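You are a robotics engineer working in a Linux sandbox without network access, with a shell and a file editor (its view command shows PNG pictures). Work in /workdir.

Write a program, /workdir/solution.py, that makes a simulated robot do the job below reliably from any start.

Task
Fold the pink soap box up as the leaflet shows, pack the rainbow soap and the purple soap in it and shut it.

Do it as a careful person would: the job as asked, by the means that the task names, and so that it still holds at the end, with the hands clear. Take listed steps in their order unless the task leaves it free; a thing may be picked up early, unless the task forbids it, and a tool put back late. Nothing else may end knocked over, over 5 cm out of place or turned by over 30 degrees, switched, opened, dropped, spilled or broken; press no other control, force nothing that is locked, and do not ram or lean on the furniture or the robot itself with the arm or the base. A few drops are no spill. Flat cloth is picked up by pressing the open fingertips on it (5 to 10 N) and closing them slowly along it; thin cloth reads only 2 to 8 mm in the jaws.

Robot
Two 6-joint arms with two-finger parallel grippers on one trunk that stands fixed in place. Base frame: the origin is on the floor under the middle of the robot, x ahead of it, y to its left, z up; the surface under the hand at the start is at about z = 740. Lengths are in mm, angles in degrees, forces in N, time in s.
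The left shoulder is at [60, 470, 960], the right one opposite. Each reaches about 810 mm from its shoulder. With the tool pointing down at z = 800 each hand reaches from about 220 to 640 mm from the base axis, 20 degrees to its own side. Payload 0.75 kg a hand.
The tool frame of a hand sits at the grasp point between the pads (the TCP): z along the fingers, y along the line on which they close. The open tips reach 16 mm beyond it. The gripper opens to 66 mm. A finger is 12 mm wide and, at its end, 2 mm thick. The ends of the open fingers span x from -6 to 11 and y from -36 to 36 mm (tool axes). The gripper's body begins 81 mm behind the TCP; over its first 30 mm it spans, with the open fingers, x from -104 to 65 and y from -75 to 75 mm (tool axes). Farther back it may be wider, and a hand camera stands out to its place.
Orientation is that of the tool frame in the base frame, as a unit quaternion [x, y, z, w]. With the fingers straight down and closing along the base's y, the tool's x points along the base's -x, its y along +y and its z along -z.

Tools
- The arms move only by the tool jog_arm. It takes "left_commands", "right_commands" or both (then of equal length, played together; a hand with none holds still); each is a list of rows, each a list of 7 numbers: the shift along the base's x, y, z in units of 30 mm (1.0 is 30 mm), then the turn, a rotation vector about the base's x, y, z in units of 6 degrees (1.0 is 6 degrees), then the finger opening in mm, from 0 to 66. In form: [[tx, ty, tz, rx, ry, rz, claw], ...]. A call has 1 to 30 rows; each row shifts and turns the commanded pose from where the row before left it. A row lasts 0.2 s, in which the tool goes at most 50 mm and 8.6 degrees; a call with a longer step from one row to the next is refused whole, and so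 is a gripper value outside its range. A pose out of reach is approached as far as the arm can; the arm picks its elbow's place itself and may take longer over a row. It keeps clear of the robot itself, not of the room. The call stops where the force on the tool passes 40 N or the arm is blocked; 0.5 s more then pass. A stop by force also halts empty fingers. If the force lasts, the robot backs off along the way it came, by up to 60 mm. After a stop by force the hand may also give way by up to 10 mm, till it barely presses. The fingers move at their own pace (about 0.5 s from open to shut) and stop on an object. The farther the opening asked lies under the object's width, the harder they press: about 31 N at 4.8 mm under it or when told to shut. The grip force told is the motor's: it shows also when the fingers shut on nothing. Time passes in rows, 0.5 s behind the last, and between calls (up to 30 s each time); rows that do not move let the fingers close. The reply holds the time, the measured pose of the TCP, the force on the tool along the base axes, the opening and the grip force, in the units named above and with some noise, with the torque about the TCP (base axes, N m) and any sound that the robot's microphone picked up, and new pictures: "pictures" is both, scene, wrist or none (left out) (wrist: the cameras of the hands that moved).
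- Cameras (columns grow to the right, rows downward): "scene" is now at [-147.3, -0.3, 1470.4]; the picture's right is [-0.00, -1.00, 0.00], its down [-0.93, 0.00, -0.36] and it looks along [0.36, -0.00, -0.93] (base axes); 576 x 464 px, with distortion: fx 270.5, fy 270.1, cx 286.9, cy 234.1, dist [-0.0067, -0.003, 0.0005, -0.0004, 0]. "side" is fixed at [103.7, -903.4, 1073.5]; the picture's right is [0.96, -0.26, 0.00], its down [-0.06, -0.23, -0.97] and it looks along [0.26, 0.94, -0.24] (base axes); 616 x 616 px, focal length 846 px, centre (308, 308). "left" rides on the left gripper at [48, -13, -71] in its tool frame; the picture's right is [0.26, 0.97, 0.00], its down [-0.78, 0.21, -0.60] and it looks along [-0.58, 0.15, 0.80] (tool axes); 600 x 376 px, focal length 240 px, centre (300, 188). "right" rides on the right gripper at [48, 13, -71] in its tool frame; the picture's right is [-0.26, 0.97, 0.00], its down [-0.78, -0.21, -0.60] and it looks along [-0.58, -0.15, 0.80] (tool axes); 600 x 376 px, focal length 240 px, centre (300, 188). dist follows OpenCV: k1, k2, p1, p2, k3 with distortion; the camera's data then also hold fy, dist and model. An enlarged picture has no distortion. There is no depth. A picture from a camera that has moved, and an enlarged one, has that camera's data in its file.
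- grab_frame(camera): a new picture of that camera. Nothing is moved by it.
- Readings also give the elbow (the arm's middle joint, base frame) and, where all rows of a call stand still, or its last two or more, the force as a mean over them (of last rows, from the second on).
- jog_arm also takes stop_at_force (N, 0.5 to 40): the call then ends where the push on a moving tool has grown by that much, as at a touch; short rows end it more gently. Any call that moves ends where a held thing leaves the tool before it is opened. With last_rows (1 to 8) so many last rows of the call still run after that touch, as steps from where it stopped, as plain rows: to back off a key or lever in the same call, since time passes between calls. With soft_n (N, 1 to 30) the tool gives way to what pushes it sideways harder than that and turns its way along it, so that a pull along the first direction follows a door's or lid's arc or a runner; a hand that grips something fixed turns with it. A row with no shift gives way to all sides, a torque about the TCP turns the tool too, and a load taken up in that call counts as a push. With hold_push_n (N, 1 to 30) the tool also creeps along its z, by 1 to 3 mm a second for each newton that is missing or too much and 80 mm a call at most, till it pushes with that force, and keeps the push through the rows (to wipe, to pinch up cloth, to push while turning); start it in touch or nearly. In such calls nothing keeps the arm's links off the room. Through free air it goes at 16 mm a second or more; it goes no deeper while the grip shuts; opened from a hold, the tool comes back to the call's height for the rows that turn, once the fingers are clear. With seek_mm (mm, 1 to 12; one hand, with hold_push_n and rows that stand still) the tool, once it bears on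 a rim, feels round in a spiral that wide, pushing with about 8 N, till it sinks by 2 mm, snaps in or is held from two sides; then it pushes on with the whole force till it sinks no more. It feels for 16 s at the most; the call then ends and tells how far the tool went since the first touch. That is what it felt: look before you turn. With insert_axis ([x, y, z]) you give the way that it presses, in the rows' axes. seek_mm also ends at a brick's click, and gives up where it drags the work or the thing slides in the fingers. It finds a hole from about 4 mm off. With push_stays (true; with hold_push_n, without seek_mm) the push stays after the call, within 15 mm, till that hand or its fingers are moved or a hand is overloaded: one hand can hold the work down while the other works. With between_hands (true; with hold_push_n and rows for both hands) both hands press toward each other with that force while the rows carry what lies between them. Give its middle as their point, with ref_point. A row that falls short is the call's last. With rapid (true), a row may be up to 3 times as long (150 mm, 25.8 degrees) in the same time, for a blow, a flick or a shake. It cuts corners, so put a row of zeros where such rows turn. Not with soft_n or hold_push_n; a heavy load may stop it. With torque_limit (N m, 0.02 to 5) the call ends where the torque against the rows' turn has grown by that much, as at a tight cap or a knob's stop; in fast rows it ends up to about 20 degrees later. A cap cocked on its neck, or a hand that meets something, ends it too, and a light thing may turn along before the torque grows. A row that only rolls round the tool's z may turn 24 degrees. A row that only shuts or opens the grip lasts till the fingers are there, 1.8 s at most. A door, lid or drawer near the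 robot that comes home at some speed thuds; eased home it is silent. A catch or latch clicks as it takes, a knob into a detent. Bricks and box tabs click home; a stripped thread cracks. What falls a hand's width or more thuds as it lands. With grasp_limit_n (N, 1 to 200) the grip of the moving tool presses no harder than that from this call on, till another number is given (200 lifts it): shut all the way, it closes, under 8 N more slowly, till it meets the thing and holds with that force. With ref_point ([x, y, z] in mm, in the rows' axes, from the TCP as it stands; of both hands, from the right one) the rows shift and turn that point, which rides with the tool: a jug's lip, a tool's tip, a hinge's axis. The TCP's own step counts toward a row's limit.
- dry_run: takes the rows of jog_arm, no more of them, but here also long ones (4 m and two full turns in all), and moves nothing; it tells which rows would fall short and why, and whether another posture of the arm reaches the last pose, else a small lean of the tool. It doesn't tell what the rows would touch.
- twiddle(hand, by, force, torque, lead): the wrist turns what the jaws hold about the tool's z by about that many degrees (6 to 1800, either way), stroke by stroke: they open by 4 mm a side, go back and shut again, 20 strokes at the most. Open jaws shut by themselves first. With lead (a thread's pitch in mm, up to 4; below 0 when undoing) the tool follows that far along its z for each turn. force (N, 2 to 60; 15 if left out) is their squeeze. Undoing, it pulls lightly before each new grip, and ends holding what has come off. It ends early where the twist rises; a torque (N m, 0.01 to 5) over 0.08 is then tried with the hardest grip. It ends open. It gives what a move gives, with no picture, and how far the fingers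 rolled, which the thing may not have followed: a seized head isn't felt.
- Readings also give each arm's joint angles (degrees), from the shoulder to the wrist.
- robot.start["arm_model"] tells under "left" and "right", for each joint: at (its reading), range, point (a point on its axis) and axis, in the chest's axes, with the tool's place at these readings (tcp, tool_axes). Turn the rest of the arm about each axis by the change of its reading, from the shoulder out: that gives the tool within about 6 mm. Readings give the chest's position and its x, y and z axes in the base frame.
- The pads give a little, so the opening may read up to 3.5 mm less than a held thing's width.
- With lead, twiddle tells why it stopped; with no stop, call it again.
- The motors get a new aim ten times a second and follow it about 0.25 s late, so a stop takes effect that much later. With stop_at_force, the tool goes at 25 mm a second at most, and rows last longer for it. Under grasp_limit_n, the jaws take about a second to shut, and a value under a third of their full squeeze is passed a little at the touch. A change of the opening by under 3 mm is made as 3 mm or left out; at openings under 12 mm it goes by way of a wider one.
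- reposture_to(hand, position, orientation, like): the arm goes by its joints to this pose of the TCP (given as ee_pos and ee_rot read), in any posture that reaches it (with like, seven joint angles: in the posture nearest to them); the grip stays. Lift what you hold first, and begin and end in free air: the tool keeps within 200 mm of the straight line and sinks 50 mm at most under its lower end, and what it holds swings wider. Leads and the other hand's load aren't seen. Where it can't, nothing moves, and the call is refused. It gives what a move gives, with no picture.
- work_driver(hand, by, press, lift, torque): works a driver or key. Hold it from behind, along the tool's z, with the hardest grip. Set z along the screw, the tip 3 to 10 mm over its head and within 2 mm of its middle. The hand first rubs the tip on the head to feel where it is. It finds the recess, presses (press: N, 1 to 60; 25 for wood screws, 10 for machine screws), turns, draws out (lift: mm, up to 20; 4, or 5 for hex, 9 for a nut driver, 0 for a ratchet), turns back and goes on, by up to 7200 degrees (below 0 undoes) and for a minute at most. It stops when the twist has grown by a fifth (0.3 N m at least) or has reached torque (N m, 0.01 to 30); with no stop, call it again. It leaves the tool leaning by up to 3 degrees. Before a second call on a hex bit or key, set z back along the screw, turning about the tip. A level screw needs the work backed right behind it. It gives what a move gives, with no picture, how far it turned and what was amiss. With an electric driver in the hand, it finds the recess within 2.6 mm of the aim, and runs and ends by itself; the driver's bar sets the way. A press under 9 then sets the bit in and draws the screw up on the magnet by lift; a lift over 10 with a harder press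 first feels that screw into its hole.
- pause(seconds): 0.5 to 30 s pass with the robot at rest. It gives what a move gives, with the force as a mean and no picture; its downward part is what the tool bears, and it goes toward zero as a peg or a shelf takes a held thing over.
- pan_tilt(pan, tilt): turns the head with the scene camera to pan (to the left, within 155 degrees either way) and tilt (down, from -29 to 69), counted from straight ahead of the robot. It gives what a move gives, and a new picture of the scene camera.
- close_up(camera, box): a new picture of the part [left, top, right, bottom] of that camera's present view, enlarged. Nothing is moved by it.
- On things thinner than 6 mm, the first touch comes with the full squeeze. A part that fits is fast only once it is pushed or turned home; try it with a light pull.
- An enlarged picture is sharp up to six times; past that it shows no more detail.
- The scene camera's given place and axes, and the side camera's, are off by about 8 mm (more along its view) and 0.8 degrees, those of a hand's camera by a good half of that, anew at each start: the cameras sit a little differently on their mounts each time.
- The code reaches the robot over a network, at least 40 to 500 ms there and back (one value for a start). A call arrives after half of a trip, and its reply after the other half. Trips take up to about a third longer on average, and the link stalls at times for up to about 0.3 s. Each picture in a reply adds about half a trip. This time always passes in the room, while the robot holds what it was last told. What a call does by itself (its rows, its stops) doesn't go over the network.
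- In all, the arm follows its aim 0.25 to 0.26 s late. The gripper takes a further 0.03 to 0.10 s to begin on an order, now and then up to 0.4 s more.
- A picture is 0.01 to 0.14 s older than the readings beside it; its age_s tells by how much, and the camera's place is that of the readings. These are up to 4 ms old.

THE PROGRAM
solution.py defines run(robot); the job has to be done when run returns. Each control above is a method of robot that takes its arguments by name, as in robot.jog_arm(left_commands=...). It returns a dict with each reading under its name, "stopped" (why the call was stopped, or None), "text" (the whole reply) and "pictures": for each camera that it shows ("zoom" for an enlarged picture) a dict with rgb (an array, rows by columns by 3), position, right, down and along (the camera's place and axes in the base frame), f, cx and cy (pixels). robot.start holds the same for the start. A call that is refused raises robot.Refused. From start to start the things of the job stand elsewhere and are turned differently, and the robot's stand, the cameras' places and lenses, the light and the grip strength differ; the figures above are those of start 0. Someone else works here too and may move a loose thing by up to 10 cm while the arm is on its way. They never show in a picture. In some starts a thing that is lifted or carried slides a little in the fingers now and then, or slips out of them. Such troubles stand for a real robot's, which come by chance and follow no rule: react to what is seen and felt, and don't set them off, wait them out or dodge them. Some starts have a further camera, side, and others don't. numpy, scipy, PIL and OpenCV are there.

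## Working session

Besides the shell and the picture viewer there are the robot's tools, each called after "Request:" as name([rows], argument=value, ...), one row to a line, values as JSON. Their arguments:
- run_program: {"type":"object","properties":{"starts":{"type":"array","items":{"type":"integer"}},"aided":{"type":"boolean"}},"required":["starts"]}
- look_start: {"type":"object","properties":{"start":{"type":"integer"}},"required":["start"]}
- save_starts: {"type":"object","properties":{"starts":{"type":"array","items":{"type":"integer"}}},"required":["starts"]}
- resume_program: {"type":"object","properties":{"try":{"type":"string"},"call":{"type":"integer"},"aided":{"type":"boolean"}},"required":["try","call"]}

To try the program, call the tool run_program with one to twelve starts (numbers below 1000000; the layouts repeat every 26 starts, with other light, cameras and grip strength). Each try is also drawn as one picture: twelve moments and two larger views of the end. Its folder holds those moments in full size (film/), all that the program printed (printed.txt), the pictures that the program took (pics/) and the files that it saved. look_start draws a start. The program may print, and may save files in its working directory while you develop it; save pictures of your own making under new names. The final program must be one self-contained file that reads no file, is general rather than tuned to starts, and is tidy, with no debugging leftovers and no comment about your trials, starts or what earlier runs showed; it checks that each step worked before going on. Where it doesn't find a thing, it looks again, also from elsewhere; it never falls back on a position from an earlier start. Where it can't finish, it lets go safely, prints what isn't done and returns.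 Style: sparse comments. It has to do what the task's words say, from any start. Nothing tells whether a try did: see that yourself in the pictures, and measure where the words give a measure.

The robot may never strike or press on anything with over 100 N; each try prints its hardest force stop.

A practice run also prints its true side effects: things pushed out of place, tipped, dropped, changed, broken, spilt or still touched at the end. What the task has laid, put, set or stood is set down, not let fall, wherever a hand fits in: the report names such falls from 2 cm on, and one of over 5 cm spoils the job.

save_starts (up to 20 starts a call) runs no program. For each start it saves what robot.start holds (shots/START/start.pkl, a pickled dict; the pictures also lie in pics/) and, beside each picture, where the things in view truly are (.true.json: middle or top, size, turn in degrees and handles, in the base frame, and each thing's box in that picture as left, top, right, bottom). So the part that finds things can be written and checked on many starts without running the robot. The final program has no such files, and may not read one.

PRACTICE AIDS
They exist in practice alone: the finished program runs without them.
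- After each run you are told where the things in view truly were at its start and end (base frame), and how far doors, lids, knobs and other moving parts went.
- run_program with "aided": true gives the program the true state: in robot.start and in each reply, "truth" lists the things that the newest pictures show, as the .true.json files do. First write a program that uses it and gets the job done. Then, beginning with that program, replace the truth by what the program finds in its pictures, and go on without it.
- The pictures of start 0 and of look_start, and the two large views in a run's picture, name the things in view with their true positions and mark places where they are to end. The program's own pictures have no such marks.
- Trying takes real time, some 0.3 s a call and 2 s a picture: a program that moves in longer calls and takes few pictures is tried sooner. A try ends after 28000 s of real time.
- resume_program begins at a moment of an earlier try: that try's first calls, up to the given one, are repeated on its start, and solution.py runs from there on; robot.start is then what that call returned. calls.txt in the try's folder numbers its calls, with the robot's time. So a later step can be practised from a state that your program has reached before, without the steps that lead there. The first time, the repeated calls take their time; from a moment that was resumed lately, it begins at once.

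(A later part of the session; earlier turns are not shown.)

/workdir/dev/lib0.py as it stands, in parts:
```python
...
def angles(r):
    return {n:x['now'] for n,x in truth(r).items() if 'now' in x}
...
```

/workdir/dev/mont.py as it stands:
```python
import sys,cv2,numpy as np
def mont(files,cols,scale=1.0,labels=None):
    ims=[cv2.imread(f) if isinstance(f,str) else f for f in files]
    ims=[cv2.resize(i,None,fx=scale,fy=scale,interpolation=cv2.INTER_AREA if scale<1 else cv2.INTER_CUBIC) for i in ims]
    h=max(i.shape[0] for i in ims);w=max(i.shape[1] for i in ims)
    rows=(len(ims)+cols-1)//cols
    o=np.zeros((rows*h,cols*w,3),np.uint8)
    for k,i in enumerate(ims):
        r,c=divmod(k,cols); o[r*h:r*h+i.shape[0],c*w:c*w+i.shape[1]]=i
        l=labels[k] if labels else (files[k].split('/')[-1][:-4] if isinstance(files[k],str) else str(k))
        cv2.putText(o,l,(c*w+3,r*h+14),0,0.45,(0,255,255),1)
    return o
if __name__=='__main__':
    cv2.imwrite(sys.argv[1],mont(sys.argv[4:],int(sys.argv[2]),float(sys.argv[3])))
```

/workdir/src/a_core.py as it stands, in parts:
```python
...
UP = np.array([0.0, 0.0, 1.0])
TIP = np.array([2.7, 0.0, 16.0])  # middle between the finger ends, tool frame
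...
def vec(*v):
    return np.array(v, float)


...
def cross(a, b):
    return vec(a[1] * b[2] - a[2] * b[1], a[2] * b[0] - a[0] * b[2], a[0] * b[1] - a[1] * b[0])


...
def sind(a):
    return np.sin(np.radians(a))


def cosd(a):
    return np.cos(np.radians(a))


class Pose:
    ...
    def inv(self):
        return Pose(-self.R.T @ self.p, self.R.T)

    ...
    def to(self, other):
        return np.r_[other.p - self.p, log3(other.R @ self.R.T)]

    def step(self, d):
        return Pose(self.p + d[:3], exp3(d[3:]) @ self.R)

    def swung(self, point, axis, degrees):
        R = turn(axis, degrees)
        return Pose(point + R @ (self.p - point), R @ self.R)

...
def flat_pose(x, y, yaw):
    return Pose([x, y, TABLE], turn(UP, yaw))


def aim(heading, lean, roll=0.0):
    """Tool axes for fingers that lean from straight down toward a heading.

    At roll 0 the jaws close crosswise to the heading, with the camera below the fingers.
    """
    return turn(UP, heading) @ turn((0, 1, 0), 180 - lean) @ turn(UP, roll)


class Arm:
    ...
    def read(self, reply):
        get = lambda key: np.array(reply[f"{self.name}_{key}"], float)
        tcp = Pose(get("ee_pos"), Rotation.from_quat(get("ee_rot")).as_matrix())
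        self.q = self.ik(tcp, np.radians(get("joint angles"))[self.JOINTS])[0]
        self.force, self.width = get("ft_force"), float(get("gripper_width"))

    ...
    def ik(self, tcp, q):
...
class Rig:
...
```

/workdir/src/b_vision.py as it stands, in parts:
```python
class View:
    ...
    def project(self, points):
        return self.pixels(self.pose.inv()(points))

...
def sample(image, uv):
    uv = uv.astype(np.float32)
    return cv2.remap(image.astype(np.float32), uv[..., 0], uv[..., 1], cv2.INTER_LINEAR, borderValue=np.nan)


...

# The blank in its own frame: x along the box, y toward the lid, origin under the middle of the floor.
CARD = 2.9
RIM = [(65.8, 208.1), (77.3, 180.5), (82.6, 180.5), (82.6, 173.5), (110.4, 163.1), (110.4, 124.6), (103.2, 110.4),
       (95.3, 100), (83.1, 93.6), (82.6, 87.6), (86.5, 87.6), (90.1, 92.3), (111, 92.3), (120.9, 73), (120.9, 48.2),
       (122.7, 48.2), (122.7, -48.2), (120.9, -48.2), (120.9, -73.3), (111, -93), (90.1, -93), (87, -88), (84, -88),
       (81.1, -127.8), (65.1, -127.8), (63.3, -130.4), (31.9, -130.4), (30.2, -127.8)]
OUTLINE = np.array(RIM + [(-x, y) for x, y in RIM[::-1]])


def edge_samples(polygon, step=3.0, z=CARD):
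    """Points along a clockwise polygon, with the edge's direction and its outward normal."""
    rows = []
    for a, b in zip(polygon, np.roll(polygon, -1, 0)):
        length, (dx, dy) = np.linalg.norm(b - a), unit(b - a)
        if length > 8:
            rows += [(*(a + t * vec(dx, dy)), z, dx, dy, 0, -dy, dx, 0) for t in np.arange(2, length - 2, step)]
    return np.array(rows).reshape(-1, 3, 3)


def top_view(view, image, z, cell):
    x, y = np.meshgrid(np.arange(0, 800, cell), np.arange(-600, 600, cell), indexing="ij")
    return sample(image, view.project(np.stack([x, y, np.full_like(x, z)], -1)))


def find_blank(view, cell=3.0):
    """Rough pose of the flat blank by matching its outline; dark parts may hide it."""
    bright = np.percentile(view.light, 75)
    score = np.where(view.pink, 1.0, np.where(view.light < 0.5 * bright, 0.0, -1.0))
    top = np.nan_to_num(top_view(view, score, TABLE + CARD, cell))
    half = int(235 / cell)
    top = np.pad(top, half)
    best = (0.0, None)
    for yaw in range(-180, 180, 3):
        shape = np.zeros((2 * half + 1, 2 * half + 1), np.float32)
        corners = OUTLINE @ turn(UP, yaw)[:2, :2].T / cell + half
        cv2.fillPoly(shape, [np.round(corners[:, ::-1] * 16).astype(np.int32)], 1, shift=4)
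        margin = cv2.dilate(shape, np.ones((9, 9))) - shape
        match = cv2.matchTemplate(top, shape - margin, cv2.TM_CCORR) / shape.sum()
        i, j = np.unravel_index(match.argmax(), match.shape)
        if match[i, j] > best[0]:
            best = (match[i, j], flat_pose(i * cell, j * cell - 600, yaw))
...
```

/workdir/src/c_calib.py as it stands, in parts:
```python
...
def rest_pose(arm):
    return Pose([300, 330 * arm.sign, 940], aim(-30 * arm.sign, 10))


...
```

View /workdir/start0/pics/000_scene.png

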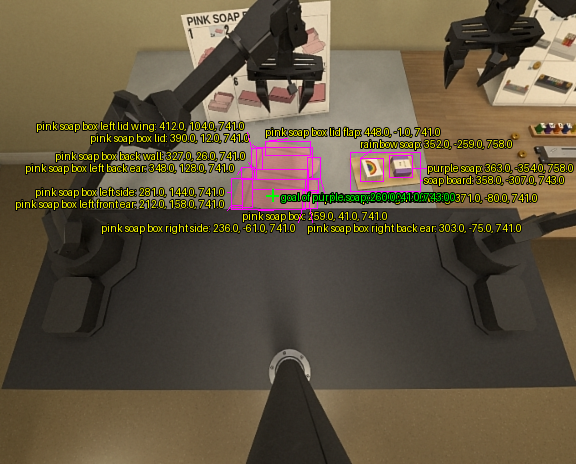

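View /workdir/start0/pics/000_side.png

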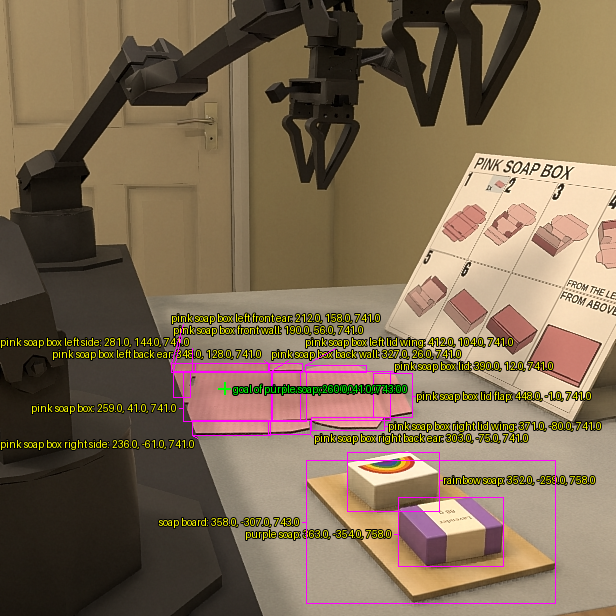

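```bash
cd /workdir; cat shots/9/pics/*scene*.true.json | python3 -c "
import json,sys
d=json.load(sys.stdin)
t=d['things'] if isinstance(d,dict) else d
for x in t: print(x)
"; ls pics; ls runs/011_start9 runs/011_start9/pics; cat runs/011_start9/log.txt | tail -40
```

```text
{'name': 'pink soap box', 'centre': [322.0, 53.0, 741.0], 'size': [173.0, 103.0, 3.0], 'yaw': -87.0, 'tilt': 0, 'foot_top_z': [740.0, 743.0], 'box': [183, 187, 250, 233]}
{'name': 'rainbow soap', 'centre': [406.0, -261.0, 758.0], 'size': [64.0, 50.0, 24.0], 'yaw': -165.0, 'tilt': 0, 'foot_top_z': [746.0, 770.0], 'box': [300, 148, 325, 173]}
{'name': 'pink soap box inside', 'top': [323.0, 53.0, 743.0], 'size': [146.0, 66.0], 'yaw': -87.0}
{'name': 'purple soap', 'centre': [424.0, -355.0, 758.0], 'size': [64.0, 50.0, 24.0], 'yaw': -172.0, 'tilt': 0, 'foot_top_z': [746.0, 770.0], 'box': [328, 138, 352, 162]}
{'name': 'soap board', 'centre': [415.0, -308.0, 743.0], 'size': [120.0, 200.0, 6.0], 'yaw': -169.0, 'tilt': 0, 'foot_top_z': [740.0, 746.0], 'box': [289, 134, 363, 185]}
{'name': 'pink soap box right front ear', 'centre': [256.0, -54.0, 741.0], 'handles': [[240.0, -51.0, 741.0]], 'moves': 'turns', 'axis': [-0.04, 1.0, 0.0], 'pivot': [278.0, -54.0, 741.0], 'now': 0.0, 'shut_open': [90.0, 0.0], 'box': [251, 212, 264, 230]}
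{'name': 'pink soap box front wall', 'centre': [252.0, 50.0, 741.0], 'moves': 'turns', 'axis': [-0.04, 1.0, 0.0], 'pivot': [270.0, 51.0, 741.0], 'now': -0.0, 'shut_open': [90.0, 0.0], 'box': [189, 217, 254, 246]}
{'name': 'pink soap box right side', 'centre': [326.0, -52.0, 741.0], 'moves': 'turns', 'axis': [-1.0, -0.04, 0.0], 'pivot': [326.0, -33.0, 741.0], 'now': 0.0, 'shut_open': [90.0, 0.0], 'box': [241, 185, 263, 216]}
{'name': 'pink soap box wall top', 'centre': [231.0, 49.0, 741.0], 'moves': 'turns', 'axis': [-0.04, 1.0, 0.0], 'pivot': [234.0, 49.0, 741.0], 'now': -0.0, 'shut_open': [90.0, 0.0], 'box': [193, 228, 254, 247]}
{'name': 'pink soap box inner wall', 'centre': [210.0, 48.0, 741.0], 'handles': [[200.0, 48.0, 741.0]], 'moves': 'turns', 'axis': [-0.04, 1.0, 0.0], 'pivot': [227.0, 49.0, 741.0], 'now': -0.0, 'shut_open': [90.0, 0.0], 'box': [196, 230, 254, 247]}
{'name': 'pink soap box right back ear', 'centre': [395.0, -48.0, 741.0], 'handles': [[410.0, -43.0, 741.0]], 'moves': 'turns', 'axis': [0.04, -1.0, 0.0], 'pivot': [374.0, -50.0, 741.0], 'now': 0.0, 'shut_open': [90.0, 0.0], 'box': [239, 175, 253, 188]}
{'name': 'pink soap box back wall', 'centre': [391.0, 56.0, 741.0], 'moves': 'turns', 'axis': [0.04, -1.0, 0.0], 'pivot': [373.0, 55.0, 741.0], 'now': -0.0, 'shut_open': [90.0, 0.0], 'box': [180, 178, 241, 203]}
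{'name': 'pink soap box left front ear', 'centre': [247.0, 154.0, 741.0], 'handles': [[231.0, 146.0, 741.0]], 'moves': 'turns', 'axis': [-0.04, 1.0, 0.0], 'pivot': [269.0, 156.0, 741.0], 'now': 0.0, 'shut_open': [90.0, 0.0], 'box': [176, 233, 190, 249]}
{'name': 'pink soap box left side', 'centre': [317.0, 158.0, 741.0], 'moves': 'turns', 'axis': [1.0, 0.04, 0.0], 'pivot': [318.0, 139.0, 741.0], 'now': 0.0, 'shut_open': [90.0, 0.0], 'box': [170, 204, 189, 237]}
{'name': 'pink soap box right lid wing', 'centre': [462.0, -36.0, 741.0], 'handles': [[470.0, -43.0, 741.0]], 'moves': 'turns', 'axis': [-1.0, -0.04, 0.0], 'pivot': [460.0, -23.0, 741.0], 'now': 0.0, 'shut_open': [90.0, 0.0], 'box': [230, 157, 243, 177]}
{'name': 'pink soap box lid', 'centre': [456.0, 59.0, 741.0], 'moves': 'turns', 'axis': [0.04, -1.0, 0.0], 'pivot': [409.0, 57.0, 741.0], 'now': -0.0, 'shut_open': [90.0, 0.0], 'box': [177, 155, 237, 193]}
runs/011_start9:
calls.txt
film
film.png
log.txt
pics
printed.txt
solution.py

runs/011_start9/pics:
080_left.json
080_left.png
091_left.json
091_left.png
093_left.json
093_left.png
095_left.json
095_left.png
098_left.json
098_left.png
100_left.json
100_left.png
102_left.json
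102_left.png
105_left.json
105_left.png
107_left.json
107_left.png
109_left.json
109_left.png
112_left.json
112_left.png
114_left.json
114_left.png
116_left.json
116_left.png
121_left.json
121_left.png
122_scene.json
122_scene.png
130_left.json
130_left.png
131_scene.json
131_scene.png
139_left.json
139_left.png
140_scene.json
140_scene.png
141_left.json
141_left.png
142_scene.json
142_scene.png
150_scene.json
150_scene.png
152_zoom.json
152_zoom.png
154_zoom.json
154_zoom.png
155_side.json
155_side.png
#70 60 [-103.9    0.7   22.6] [-1.7  3.9 -4.8]
#71 60 T {LS:44.1} [316.0 41.0 741.0 -87.0 0]
#73 back T {LS:25.0} [316.0 41.0 741.0 -87.0 0]
#74 90 [-87.6   0.3  29.3] [-3.9  3.2  2.2]
#75 90 T {LS:25.2} [316.0 41.0 741.0 -87.0 0]
#77 back T {LS:25.2} [316.0 41.0 741.0 -87.0 0]
#78 110 [-77.8   0.1  28.5] [-3.7  3.4  2.4]
#79 110 T {LS:25.2} [316.0 41.0 741.0 -87.0 0]
#81 back T {LS:25.2} [316.0 41.0 741.0 -87.0 0]
#82 125 [-70.8  -0.1  25.2] [-4.5  3.3  2.7]
#83 125 T {LS:25.2} [316.0 41.0 741.0 -87.0 0]
#85 back T {LS:25.2} [316.0 41.0 741.0 -87.0 0]
#86 140 [-65.5  -0.9  21.4] [-3.3  3.1  2.2]
#87 140 T {LS:25.2} [316.0 41.0 741.0 -87.0 0]
#89 back T {LS:25.2} [316.0 41.0 741.0 -87.0 0]
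#90 155 [-60.6  -0.1  15.5] [-2.7  3.5  3.2]
#91 155 T {LS:25.2} [316.0 41.0 741.0 -87.0 0]
#93 back T {LS:25.2} [316.0 41.0 741.0 -87.0 0]
#98 before T {LS:25.0} [311.0 31.0 742.0 -87.0 0]
#102 [ 2.  -5.3  0.1]
#106 before T {LS:25.0} [317.0 31.0 741.0 -86.0 0]
#110 [ 3.6 -5.7 -1.6]
#114 before T {LS:25.0} [321.0 29.0 742.0 -84.0 0]
#114 skip
#116 before T {LS:25.0} [321.0 29.0 742.0 -84.0 0]
#120 [-3.8 -6.8  6.3]
#123 end T {LS:25.0} [309.0 30.0 741.0 -77.0 0]
#123 [ 270.9  680.2 1068.3] [ 0.1 -1.  -0.3]
#124 [329.8 149.5 860.3] [-0.1  1.  -0. ]
#126 [331.  149.7 859.8] [-1.  -0.1  0. ]
```

```bash
cd /workdir; ls pics dev/*.png; ls runs/00[345]*/pics | head -80
```

```text
dev/m.png

pics:
runs/003_start7/pics:
000_left.json
000_left.png
000_right.json
000_right.png
000_scene.json
000_scene.png
000_side.json
000_side.png
001_left.json
001_left.png
001_right.json
001_right.png
001_scene.json
001_scene.png
002_zoom.json
002_zoom.png
003_zoom.json
003_zoom.png
004_zoom.json
004_zoom.png
005_zoom.json
005_zoom.png
006_zoom.json
006_zoom.png
007_zoom.json
007_zoom.png

runs/004_start9/pics:
000_left.json
000_left.png
000_right.json
000_right.png
000_scene.json
000_scene.png
000_side.json
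000_side.png
001_zoom.json
001_zoom.png
002_zoom.json
002_zoom.png
003_zoom.json
003_zoom.png
019_right.json
019_right.png
019_scene.json
019_scene.png
020_zoom.json
020_zoom.png
021_right.json
021_right.png
022_zoom.json
022_zoom.png
023_right.json
023_right.png
023_scene.json
023_scene.png

runs/005_start9/pics:
000_left.json
000_left.png
000_right.json
000_right.png
000_scene.json
000_scene.png
000_side.json
000_side.png
016_left.json
016_left.png
019_left.json
019_left.png
021_left.json
021_left.png
023_left.json
023_left.png
025_left.json
025_left.png
027_left.json
027_left.png
030_left.json
```

```bash
cd /workdir; python3 dev/mont.py dev/m.png 2 1.0 runs/011_start9/pics/152_zoom.png runs/011_start9/pics/154_zoom.png
```

```text
(no output)
```

View /workdir/dev/m.png

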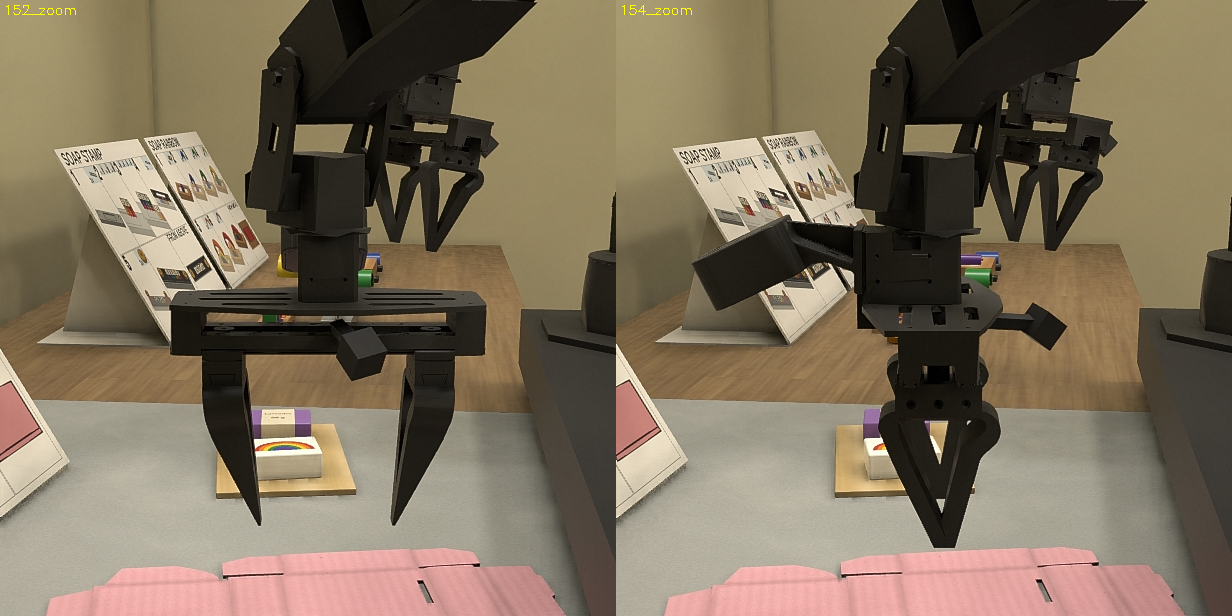

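```bash
cd /workdir; python3 dev/mont.py dev/m.png 3 0.9 runs/003_start7/pics/00[2-7]_zoom.png
```

```text
(no output)
```

View /workdir/dev/m.png

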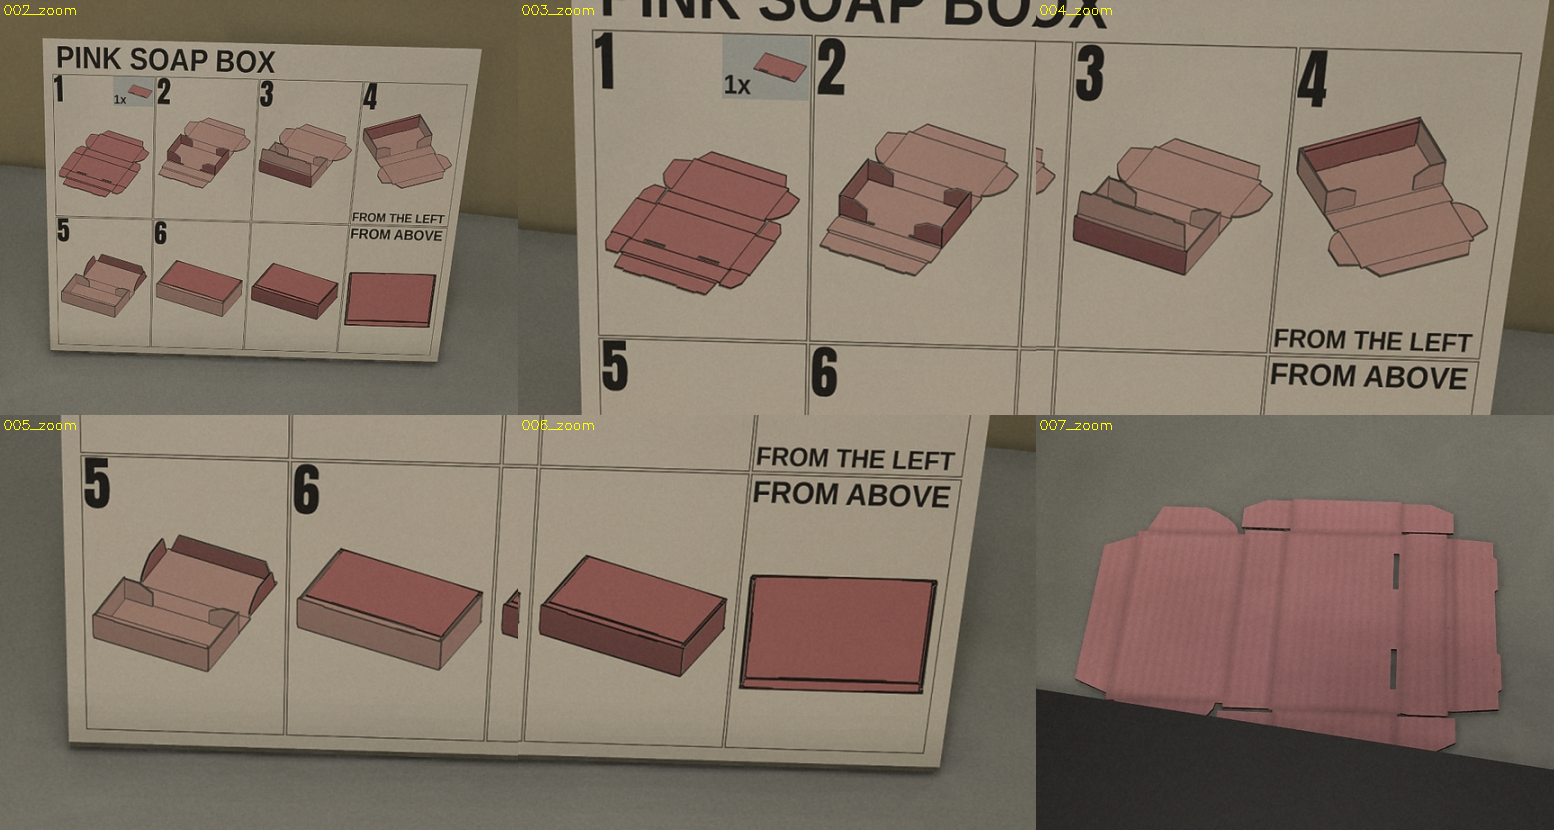

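Request:
save_starts(starts=[32,58,42,26])

```text
shots/32: start.pkl, pics/000_scene.true.json, pics/000_right.true.json, pics/000_left.true.json, pics/000_side.true.json
shots/58: start.pkl, pics/000_scene.true.json, pics/000_right.true.json, pics/000_left.true.json, pics/000_side.true.json
shots/42: start.pkl, pics/000_scene.true.json, pics/000_right.true.json, pics/000_left.true.json, pics/000_side.true.json
shots/26: start.pkl, pics/000_scene.true.json, pics/000_right.true.json, pics/000_left.true.json, pics/000_side.true.json
```

```bash
cd /workdir; cat > dev/lay.py <<'E'
import json,glob,numpy as np,os
for s in sorted(map(int,os.listdir('shots'))):
    T={}
    for f in glob.glob(f'shots/{s}/pics/*.true.json'):
        d=json.load(open(f)); 
        for x in (d['things'] if isinstance(d,dict) else d): T[x['name']]=x
    b=T['soap board'];a=np.radians(b['yaw']);R=np.array([[np.cos(a),-np.sin(a)],[np.sin(a),np.cos(a)]])
    C=np.array([[60,100],[60,-100],[-60,100],[-60,-100]])@R.T+b['centre'][:2];C=C[np.argsort(-C[:,1])].round().astype(int)
    f=lambda n:(int(T[n]['centre'][0]),int(T[n]['centre'][1]),int(T[n]['yaw'])) if n in T else None
    print(s,'box',f('pink soap box'),'rb',f('rainbow soap'),'pu',f('purple soap'),'corners',C[0],C[1],[ (n,T[n].get('centre')) for n in T if 'soap' not in n][:2])
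E
python3 dev/lay.py
```

```text
0 box (259, 41, -102) rb (352, -259, -169) pu (363, -354, -176) corners [ 405 -200] [ 286 -215] []
1 box (337, 184, 150) rb (295, -188, -58) pu (380, -142, -65) corners [398 -65] [ 222 -159] []
2 box (366, 105, -121) rb (416, -230, 79) pu (323, -206, 72) corners [ 289 -134] [ 482 -186] []
3 box (391, 170, -180) rb (380, -108, -169) pu (391, -204, -176) corners [433 -49] [314 -64] []
4 box (392, 175, -11) rb (343, -151, -168) pu (356, -246, -175) corners [394 -91] [ 276 -107] []
5 box (378, 115, 32) rb (369, -202, -69) pu (461, -175, -76) corners [ 493 -102] [ 302 -161] []
6 box (327, 244, 8) rb (495, -44, 83) pu (401, -26, 76) corners [361  43] [558   5] []
7 box (327, 120, 8) rb (435, -205, 6) pu (431, -109, -1) corners [489 -55] [370 -59] []
8 box (351, 97, -118) rb (343, -281, -29) pu (395, -200, -36) corners [ 373 -124] [ 474 -190] []
9 box (322, 53, -87) rb (406, -261, -165) pu (424, -355, -172) corners [ 455 -198] [ 337 -221] []
10 box (328, 167, -147) rb (294, -324, -20) pu (334, -236, -27) corners [ 300 -164] [ 409 -213] []
11 box (341, 54, -117) rb (404, -203, 73) pu (315, -169, 66) corners [288 -94] [ 475 -166] []
12 box (365, 243, 172) rb (546, -178, 67) pu (460, -134, 60) corners [441 -57] [ 619 -148] []
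13 box (331, 227, -123) rb (367, -187, 36) pu (317, -106, 29) corners [340 -30] [238 -94] []
14 box (398, 52, -71) rb (341, -308, -55) pu (423, -259, -62) corners [ 437 -181] [ 499 -284] []Traceback (most recent call last):
  File "/workdir/dev/lay.py", line 7, in <module>
    b=T['soap board'];a=np.radians(b['yaw']);R=np.array([[np.cos(a),-np.sin(a)],[np.sin(a),np.cos(a)]])
      ~^^^^^^^^^^^^^^
KeyError: 'soap board'
```

```bash
cd /workdir; sed -i "s/    b=T\['soap board'\]/    if s<15: continue\n    if 'soap board' not in T: print(s,[(n,x.get('centre'),x.get('yaw')) for n,x in T.items() if 'box ' not in n]);continue\n    b=T['soap board']/" dev/lay.py; python3 dev/lay.py; python3 dev/mont.py dev/m.png 3 0.85 shots/{6,32,58,15,16,12}/pics/000_scene.png
```

```text
15 [('pink soap box', [350.0, 93.0, 741.0], -9.0), ('rainbow soap', [416.0, -259.0, 758.0], 45.0), ('purple soap', [353.0, -187.0, 758.0], 38.0)]
16 [('pink soap box', [304.0, 155.0, 741.0], 6.0), ('rainbow soap', [359.0, -67.0, 758.0], -122.0), ('purple soap', [437.0, -124.0, 758.0], -129.0)]
17 box (382, 97, -96) rb (320, -131, -130) pu (389, -198, -137) corners [324 -52] [ 240 -139] []
18 box (274, 105, -79) rb (396, -175, 19) pu (371, -82, 12) corners [415 -17] [299 -48] []
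19 [('pink soap box', [388.0, 100.0, 741.0], -58.0), ('rainbow soap', [413.0, -279.0, 758.0], -84.0), ('purple soap', [509.0, -276.0, 758.0], -91.0)]
20 box (324, 251, -143) rb (321, -153, -145) pu (371, -235, -152) corners [346 -77] [ 243 -139] []
21 box (389, 66, -114) rb (428, -242, -8) pu (447, -148, -15) corners [399 -85] [ 516 -110] []
22 box (382, 127, -18) rb (411, -116, 116) pu (321, -152, 109) corners [436 -41] [ 251 -116] []
23 box (348, 167, 152) rb (318, -181, -90) pu (414, -188, -97) corners [ 270 -117] [ 470 -131] []
24 [('pink soap box', [353.0, 101.0, 741.0], -32.0), ('rainbow soap', [419.0, -136.0, 758.0], -115.0), ('purple soap', [502.0, -183.0, 758.0], -122.0)]
25 box (376, 97, -7) rb (499, -362, 3) pu (500, -266, -4) corners [ 442 -213] [ 562 -215] []
26 box (259, 41, -102) rb (352, -259, -169) pu (363, -354, -176) corners [ 405 -200] [ 286 -215] []
32 box (327, 244, 8) rb (495, -44, 83) pu (401, -26, 76) corners [361  43] [558   5] []
42 box (304, 155, 6) rb (359, -67, -122) pu (437, -124, -129) corners [352  11] [282 -86] []
58 [('pink soap box', [327.0, 244.0, 741.0], 8.0), ('rainbow soap', [495.0, -44.0, 758.0], 83.0), ('purple soap', [401.0, -26.0, 758.0], 76.0)]
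```

View /workdir/dev/m.png

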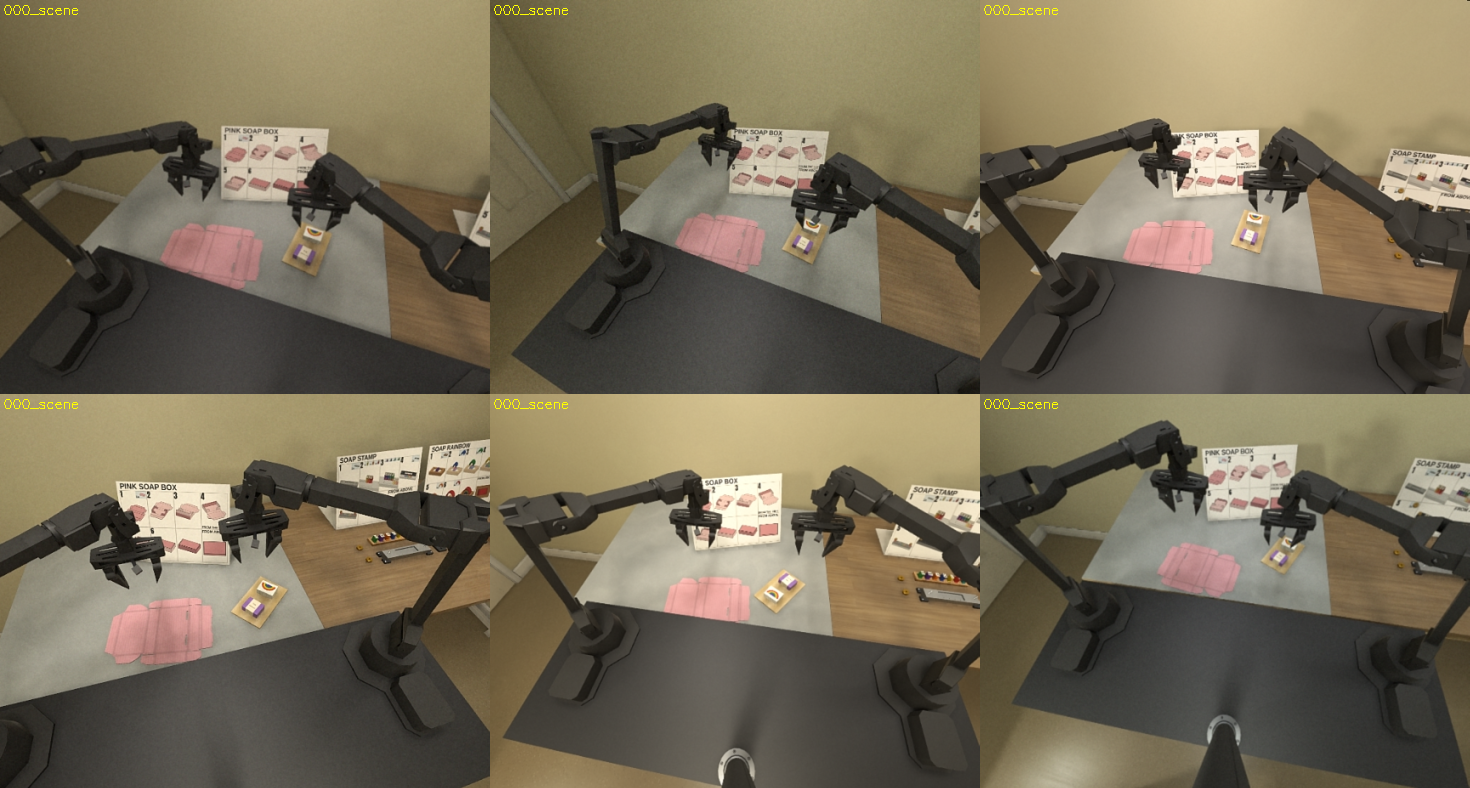

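```bash
cd /workdir; cat > dev/tv.py <<'E'
import pickle,sys,glob
exec(open('src/a_core.py').read()+open('src/b_vision.py').read())
sys.path.insert(0,'dev');from mont import mont
ims=[]
for s in range(26):
    st=pickle.load(open(f'shots/{s}/start.pkl','rb'));v=View(st['pictures']['scene'])
    x,y=np.meshgrid(np.arange(750,80,-3.),np.arange(480,-420,-3.),indexing='ij')
    im=np.nan_to_num(sample(v.rgb,v.project(np.stack([x,y,np.full_like(x,740)],-1)))).astype(np.uint8)[...,::-1].copy()
    for X in(200,300,400,500,600):cv2.line(im,(0,(750-X)//3),(299,(750-X)//3),(255,255,0) if X in(200,600) else (120,120,0),1)
    for Y in(0,200):cv2.line(im,((480-Y)//3,0),((480-Y)//3,222),(120,120,0),1)
    ims.append(im)
cv2.imwrite('dev/m.png',mont(ims,6,1.0))
E
python3 dev/tv.py
```

```text
(no output)
```

View /workdir/dev/m.png

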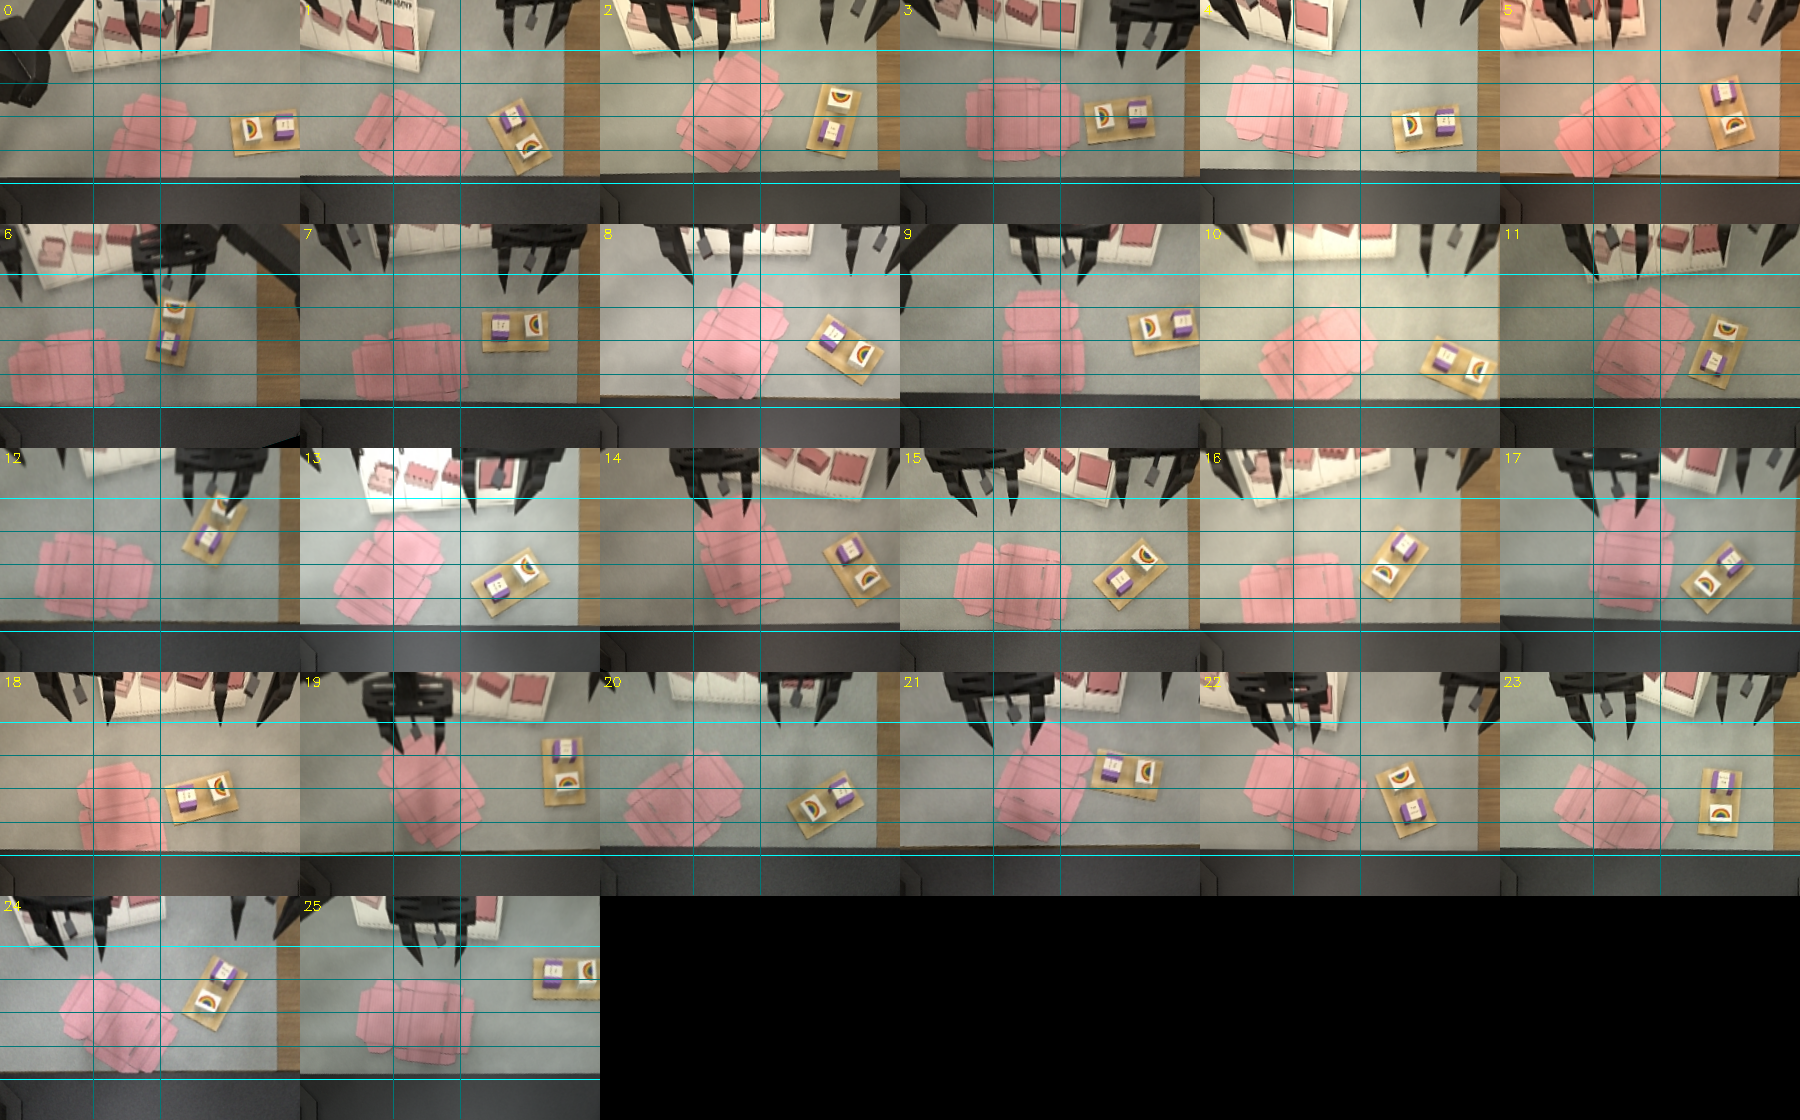

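```bash
cd /workdir; python3 - <<'E'
import re
s=open('src/b_vision.py').read()
old=s[s.index("# The blank in its own frame"):s.index("def edge_samples")]
new='''# The blank in its own frame: x along the box, y toward the lid, origin under the middle of the floor.
CARD = 2.9
RIM = [(65.8, 208.1), (77.3, 180.5), (82.6, 180.5), (82.6, 173.5), (110.4, 163.1), (110.4, 124.6), (103.2, 110.4),
       (95.3, 100), (83.1, 93.6), (82.6, 87.6), (86.5, 87.6), (90.1, 92.3), (111, 92.3), (120.9, 73), (120.9, 48.2),
       (122.7, 48.2), (122.7, -48.2), (120.9, -48.2), (120.9, -73.3), (111, -93), (90.1, -93), (87, -88), (84, -88),
       (81.1, -127.8), (65.1, -127.8), (63.3, -130.4), (31.9, -130.4), (30.2, -127.8)]
OUTLINE = np.array(RIM + [(-x, y) for x, y in RIM[::-1]])


def mirrored(*half):
    return list(half) + [(-x, y) for x, y in half[::-1]]


class Panel:
    def __init__(self, parent, crease, outward, corners):
        self.parent, self.crease, self.out = parent, vec(*crease, CARD / 2), vec(*outward, 0)
        self.corners = np.array(corners, float)
        self.axis = cross(self.out, UP)
        self.length = ((self.corners - crease) @ outward).max()


PANELS = {
    "floor": Panel(None, (0, 0), (0, 1), mirrored((86.5, 51.5), (86.5, -51.5))),
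    "front wall": Panel("floor", (0, -51.5), (0, -1), mirrored((87, -51.5), (87, -88))),
    "wall top": Panel("front wall", (0, -88), (0, -1), mirrored((84, -88), (84, -94.5))),
    "inner wall": Panel("wall top", (0, -94.5), (0, -1), mirrored((83.5, -94.5), (81.1, -127.8))),
    "back wall": Panel("floor", (0, 51.5), (0, 1), mirrored((86.5, 87.6), (86.5, 51.5))),
    "lid": Panel("back wall", (0, 87.6), (0, 1), mirrored((82.5, 180.5), (82.5, 87.6))),
    "lid flap": Panel("lid", (0, 180.5), (0, 1), mirrored((65.8, 208.1), (77.3, 180.5))),
}
for hand, s in (("left", -1), ("right", 1)):
    flip = vec(s, 1)
    PANELS[f"{hand} side"] = Panel("floor", (86.5 * s, 0), (s, 0),
                                   flip * [(86.5, 48.2), (122.7, 48.2), (122.7, -48.2), (86.5, -48.2)])
    PANELS[f"{hand} lid wing"] = Panel("lid", (82.3 * s, 140), (s, 0), flip * [
        (82.3, 173.5), (110.4, 163.1), (110.4, 124.6), (103.2, 110.4), (95.3, 100), (82.3, 93.6)])
    for end, t in (("front", -1), ("back", 1)):
        PANELS[f"{hand} {end} ear"] = Panel(f"{hand} side", (105 * s, 48.2 * t), (0, t), vec(s, t) * [
            (90.1, 48.2), (90.1, 92.6), (111, 92.6), (120.9, 73), (120.9, 48.2)])


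def panel_frames(pose, angles):
    """For each panel, the pose that takes its place in the flat blank to where it is now."""
    frames = {"floor": pose}
    for name, panel in PANELS.items():
        if panel.parent:
            frames[name] = frames[panel.parent] * Pose((0, 0, 0)).swung(panel.crease, panel.axis, angles.get(name, 0))
    return frames


'''
open('src/b_vision.py','w').write(s.replace(old,new))
E
cat > dev/geo.py <<'E'
import glob,pickle
exec(''.join(open(f).read() for f in sorted(glob.glob('/workdir/src/*.py'))))
from scipy.spatial import ConvexHull
import itertools
np.set_printoptions(precision=1,suppress=True,linewidth=200)
class Hull:
    def __init__(s,V):
        V=np.array(V,float);h=ConvexHull(V);s.E=h.equations;P=[]
        for a,b in {tuple(sorted(e)) for t in h.simplices for e in itertools.combinations(t,2)}:
            P.append(np.linspace(V[a],V[b],int(np.linalg.norm(V[a]-V[b])/4)+2))
        s.P=np.concatenate(P)
def box(x,y,h):return [(a,b,-c) for a in x for b in y for c in h]
_c={}
def gripper(name,w):
    k=(name,round(w))
    if k not in _c:
        g={};cy=-13 if name=='left' else 13
        for s in(1,-1):
            g[f'f{s}']=Hull(box((-5,5),(s*w/2,s*(w/2+2)),(0,))+box((-30,28),(s*(w/2+4.5),s*(w/2+27)),(57,))+box((-24,24),(s*(w/2+4.5),s*(w/2+27)),(85,)))
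        g['rail']=Hull(box((-22,22),(-77,77),(85,105))+box((-42,28),(-77,77),(107,115)))
        g['cam']=Hull(box((30,62),(cy-13,cy+13),(84,112)))
        g['brk']=Hull(box((-113,),(-25,25),(103,))+box((-126,),(-25,25),(127,))+box((-76,-40),(-25,25),(152,))+box((-40,),(-25,25),(125,)))
        g['wrist']=Hull(box((-48,30),(-28,28),(115,235)))
        _c[k]=g
    return _c[k]
def dist(h1,p1,h2,p2):
    t=p2.inv()*p1
    a=(t(h1.P)@h2.E[:,:3].T+h2.E[:,3]).max(1).min();b=(t.inv()(h2.P)@h1.E[:,:3].T+h1.E[:,3]).max(1).min()
    return min(a,b)
PH={n:Hull([(x,y,z) for x,y in p.corners for z in(0,CARD)]) for n,p in PANELS.items()}
PLAT=Hull([(x,y,z) for x in(0,170) for y in(-300,500) for z in(700,830)])
LEAF=Hull([(540,-200,740),(540,400,740),(540+130,-200,990),(540+130,400,990),(750,-200,740),(750,400,740)])
I=Pose((0,0,0))
def hand_hand(a,pa,wa,b,pb,wb):
    return min((round(dist(h,pa,g,pb)),n,m) for n,h in gripper(a,wa).items() for m,g in gripper(b,wb).items())
def hand_room(a,pa,wa):
    return min((round(dist(h,pa,g,I)),n,m) for n,h in gripper(a,wa).items() for m,g in(('plat',PLAT),('leaf',LEAF)))
def hand_table(a,pa,wa):
    return min((round(pa(h.P)[:,2].min()-740),n) for n,h in gripper(a,wa).items() if n[0]!='f')
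def hand_box(a,pa,wa,B,ang,skip=()):
    F=panel_frames(B,ang)
    return min((round(dist(h,pa,PH[m],F[m]),1),n,m) for n,h in gripper(a,wa).items() for m in PANELS if m not in skip and (F[m].R[2,2]<.99 or F[m].p[2]>741 or n[0]!='f'))
class FakeRobot:
    def __init__(s,n=9):s.start=pickle.load(open(f'/workdir/shots/{n}/start.pkl','rb'))
RIG=Rig(FakeRobot());L,R=RIG.arms
def joints(arm,pose):
    q=arm.ik(rest_pose(arm)*Pose(-TIP),arm.q)[0];a=rest_pose(arm);d=a.to(pose)
    for k in range(1,11):q,m=arm.ik(a.step(d*k/10)*Pose(-TIP),q)
    return np.degrees(q).round(),round(m,1)
E
cat > /tmp/t1.py <<'E'
exec(open('/workdir/dev/geo.py').read())
print(np.degrees(L.limits).round().tolist())
for yc in(120,200,260,275):
  for hd,ln in((90,45),(75,45),(75,50),(66,52),(90,50)):
    B=flat_pose(355,yc,180);p=Pose(B((0,38,CARD+5*sind(ln))),aim(hd,ln))
    print(yc,hd,ln,joints(R,p),hand_table('right',p,0),hand_box('right',p,0,B,{'left side':90,'right side':90,'left back ear':90,'right back ear':90}))
E
python3 /tmp/t1.py
```

```text
[[-175.0, 175.0], [-104.0, 70.0], [2.0, 178.0], [-175.0, 175.0], [-105.0, 126.0], [-175.0, 175.0]]
120 90 45 (array([ 54.,  52.,  80.,  70.,  27., -95.]), np.float64(0.0)) (22, 'cam') (np.float64(13.9), 'cam', 'lid')
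120 75 45 (array([ 58.,  49.,  85.,  81.,  12., -93.]), np.float64(0.0)) (22, 'cam') (np.float64(13.9), 'cam', 'lid')
120 75 50 (array([  57.,   49.,   88.,  115.,   15., -128.]), np.float64(0.0)) (13, 'cam') (np.float64(10.3), 'cam', 'lid')
120 66 52 (array([  60.,   49.,   91.,  159.,   13., -163.]), np.float64(0.0)) (10, 'cam') (np.float64(6.8), 'cam', 'lid')
120 90 50 (array([  53.,   52.,   82.,   86.,   28., -111.]), np.float64(0.0)) (13, 'cam') (np.float64(7.7), 'cam', 'lid')
200 90 45 (array([ 59.,  64.,  52.,  46.,  31., -65.]), np.float64(0.0)) (22, 'cam') (np.float64(13.9), 'cam', 'lid')
200 75 45 (array([ 62.,  61.,  60.,  31.,  18., -39.]), np.float64(0.0)) (22, 'cam') (np.float64(13.9), 'cam', 'lid')
200 75 50 (array([ 62.,  60.,  64.,  58.,  12., -66.]), np.float64(0.0)) (13, 'cam') (np.float64(10.3), 'cam', 'lid')
200 66 52 (array([ 65.,  59.,  67.,  39.,   2., -40.]), np.float64(0.0)) (10, 'cam') (np.float64(6.8), 'cam', 'lid')
200 90 50 (array([ 58.,  64.,  57.,  61.,  28., -80.]), np.float64(0.0)) (13, 'cam') (np.float64(7.7), 'cam', 'lid')
260 90 45 (array([ 61.,  70.,   2.,  21.,  70., -29.]), np.float64(197.3)) (22, 'cam') (np.float64(13.9), 'cam', 'lid')
260 75 45 (array([ 65.,  70.,  23.,  13.,  34., -18.]), np.float64(62.9)) (22, 'cam') (np.float64(13.9), 'cam', 'lid')
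260 75 50 (array([ 65.,  70.,  35.,  21.,  23., -26.]), np.float64(56.6)) (13, 'cam') (np.float64(10.3), 'cam', 'lid')
260 66 52 (array([67., 70., 39., -3., 16.,  4.]), np.float64(36.7)) (10, 'cam') (np.float64(6.8), 'cam', 'lid')
260 90 50 (array([ 61.,  70.,  21.,  36.,  38., -50.]), np.float64(49.0)) (13, 'cam') (np.float64(7.7), 'cam', 'lid')
275 90 45 (array([ 62.,  70.,   2.,  23.,  58., -33.]), np.float64(228.4)) (22, 'cam') (np.float64(13.9), 'cam', 'lid')
275 75 45 (array([ 65.,  70.,   2.,   7.,  65., -10.]), np.float64(198.1)) (22, 'cam') (np.float64(13.9), 'cam', 'lid')
275 75 50 (array([ 65.,  70.,  22.,  15.,  29., -19.]), np.float64(52.3)) (13, 'cam') (np.float64(10.3), 'cam', 'lid')
275 66 52 (array([68., 70., 30., -4., 21.,  5.]), np.float64(93.7)) (10, 'cam') (np.float64(6.8), 'cam', 'lid')
275 90 50 (array([ 62.,  70.,   2.,  24.,  66., -29.]), np.float64(209.9)) (13, 'cam') (np.float64(7.7), 'cam', 'lid')
```

```bash
cd /workdir; cat > /tmp/t1.py <<'E'
exec(open('/workdir/dev/geo.py').read())
for z in(3,38):
 for ln in(0,10,20,30,35,40,45,50,55,60):
  q=R.ik(Pose((355,-100,800),aim(66,ln))*Pose(-TIP),R.q)[0];best=None
  for r in range(500,820,3):
    p=Pose((60+r*cosd(66),-470+r*sind(66),740+z),aim(66,ln));q,m=R.ik(p*Pose(-TIP),q)
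    if m<.5:best=(r,np.degrees(q).round())
  print(z,ln,best)
E
python3 /tmp/t1.py
```

```text
3 0 (593, array([66., 68., 32.,  0., 79., -0.]))
3 10 (632, array([66., 69., 31.,  0., 70., -0.]))
3 20 (665, array([66., 69., 34., -0., 57., -0.]))
3 30 (698, array([66., 70., 35., -0., 45., -0.]))
3 35 (527, array([  66.,   37.,  107.,  175.,   -1., -175.]))
3 40 (584, array([  66.,   44.,   95.,  175.,   -1., -175.]))
3 45 (635, array([  66.,   50.,   84.,  175.,   -1., -175.]))
3 50 (683, array([  66.,   57.,   71.,  175.,   -1., -175.]))
3 55 (719, array([  66.,   64.,   60.,  175.,   -1., -175.]))
3 60 None
38 0 (599, array([66., 70., 23.,  0., 87., -0.]))
38 10 (635, array([66., 69., 26.,  0., 76., -0.]))
38 20 (671, array([66., 69., 27., -0., 64., -0.]))
38 30 (704, array([66., 69., 29., -0., 51., -0.]))
38 35 (719, array([66., 70., 31., -0., 45., -0.]))
38 40 (557, array([  66.,   35.,  103.,  175.,   -1., -175.]))
38 45 (614, array([  66.,   43.,   91.,  175.,   -1., -175.]))
38 50 (665, array([  66.,   50.,   79.,  175.,   -1., -175.]))
38 55 (710, array([  66.,   58.,   66.,  175.,   -1., -175.]))
38 60 (746, array([  66.,   65.,   54.,  175.,   -1., -175.]))
```

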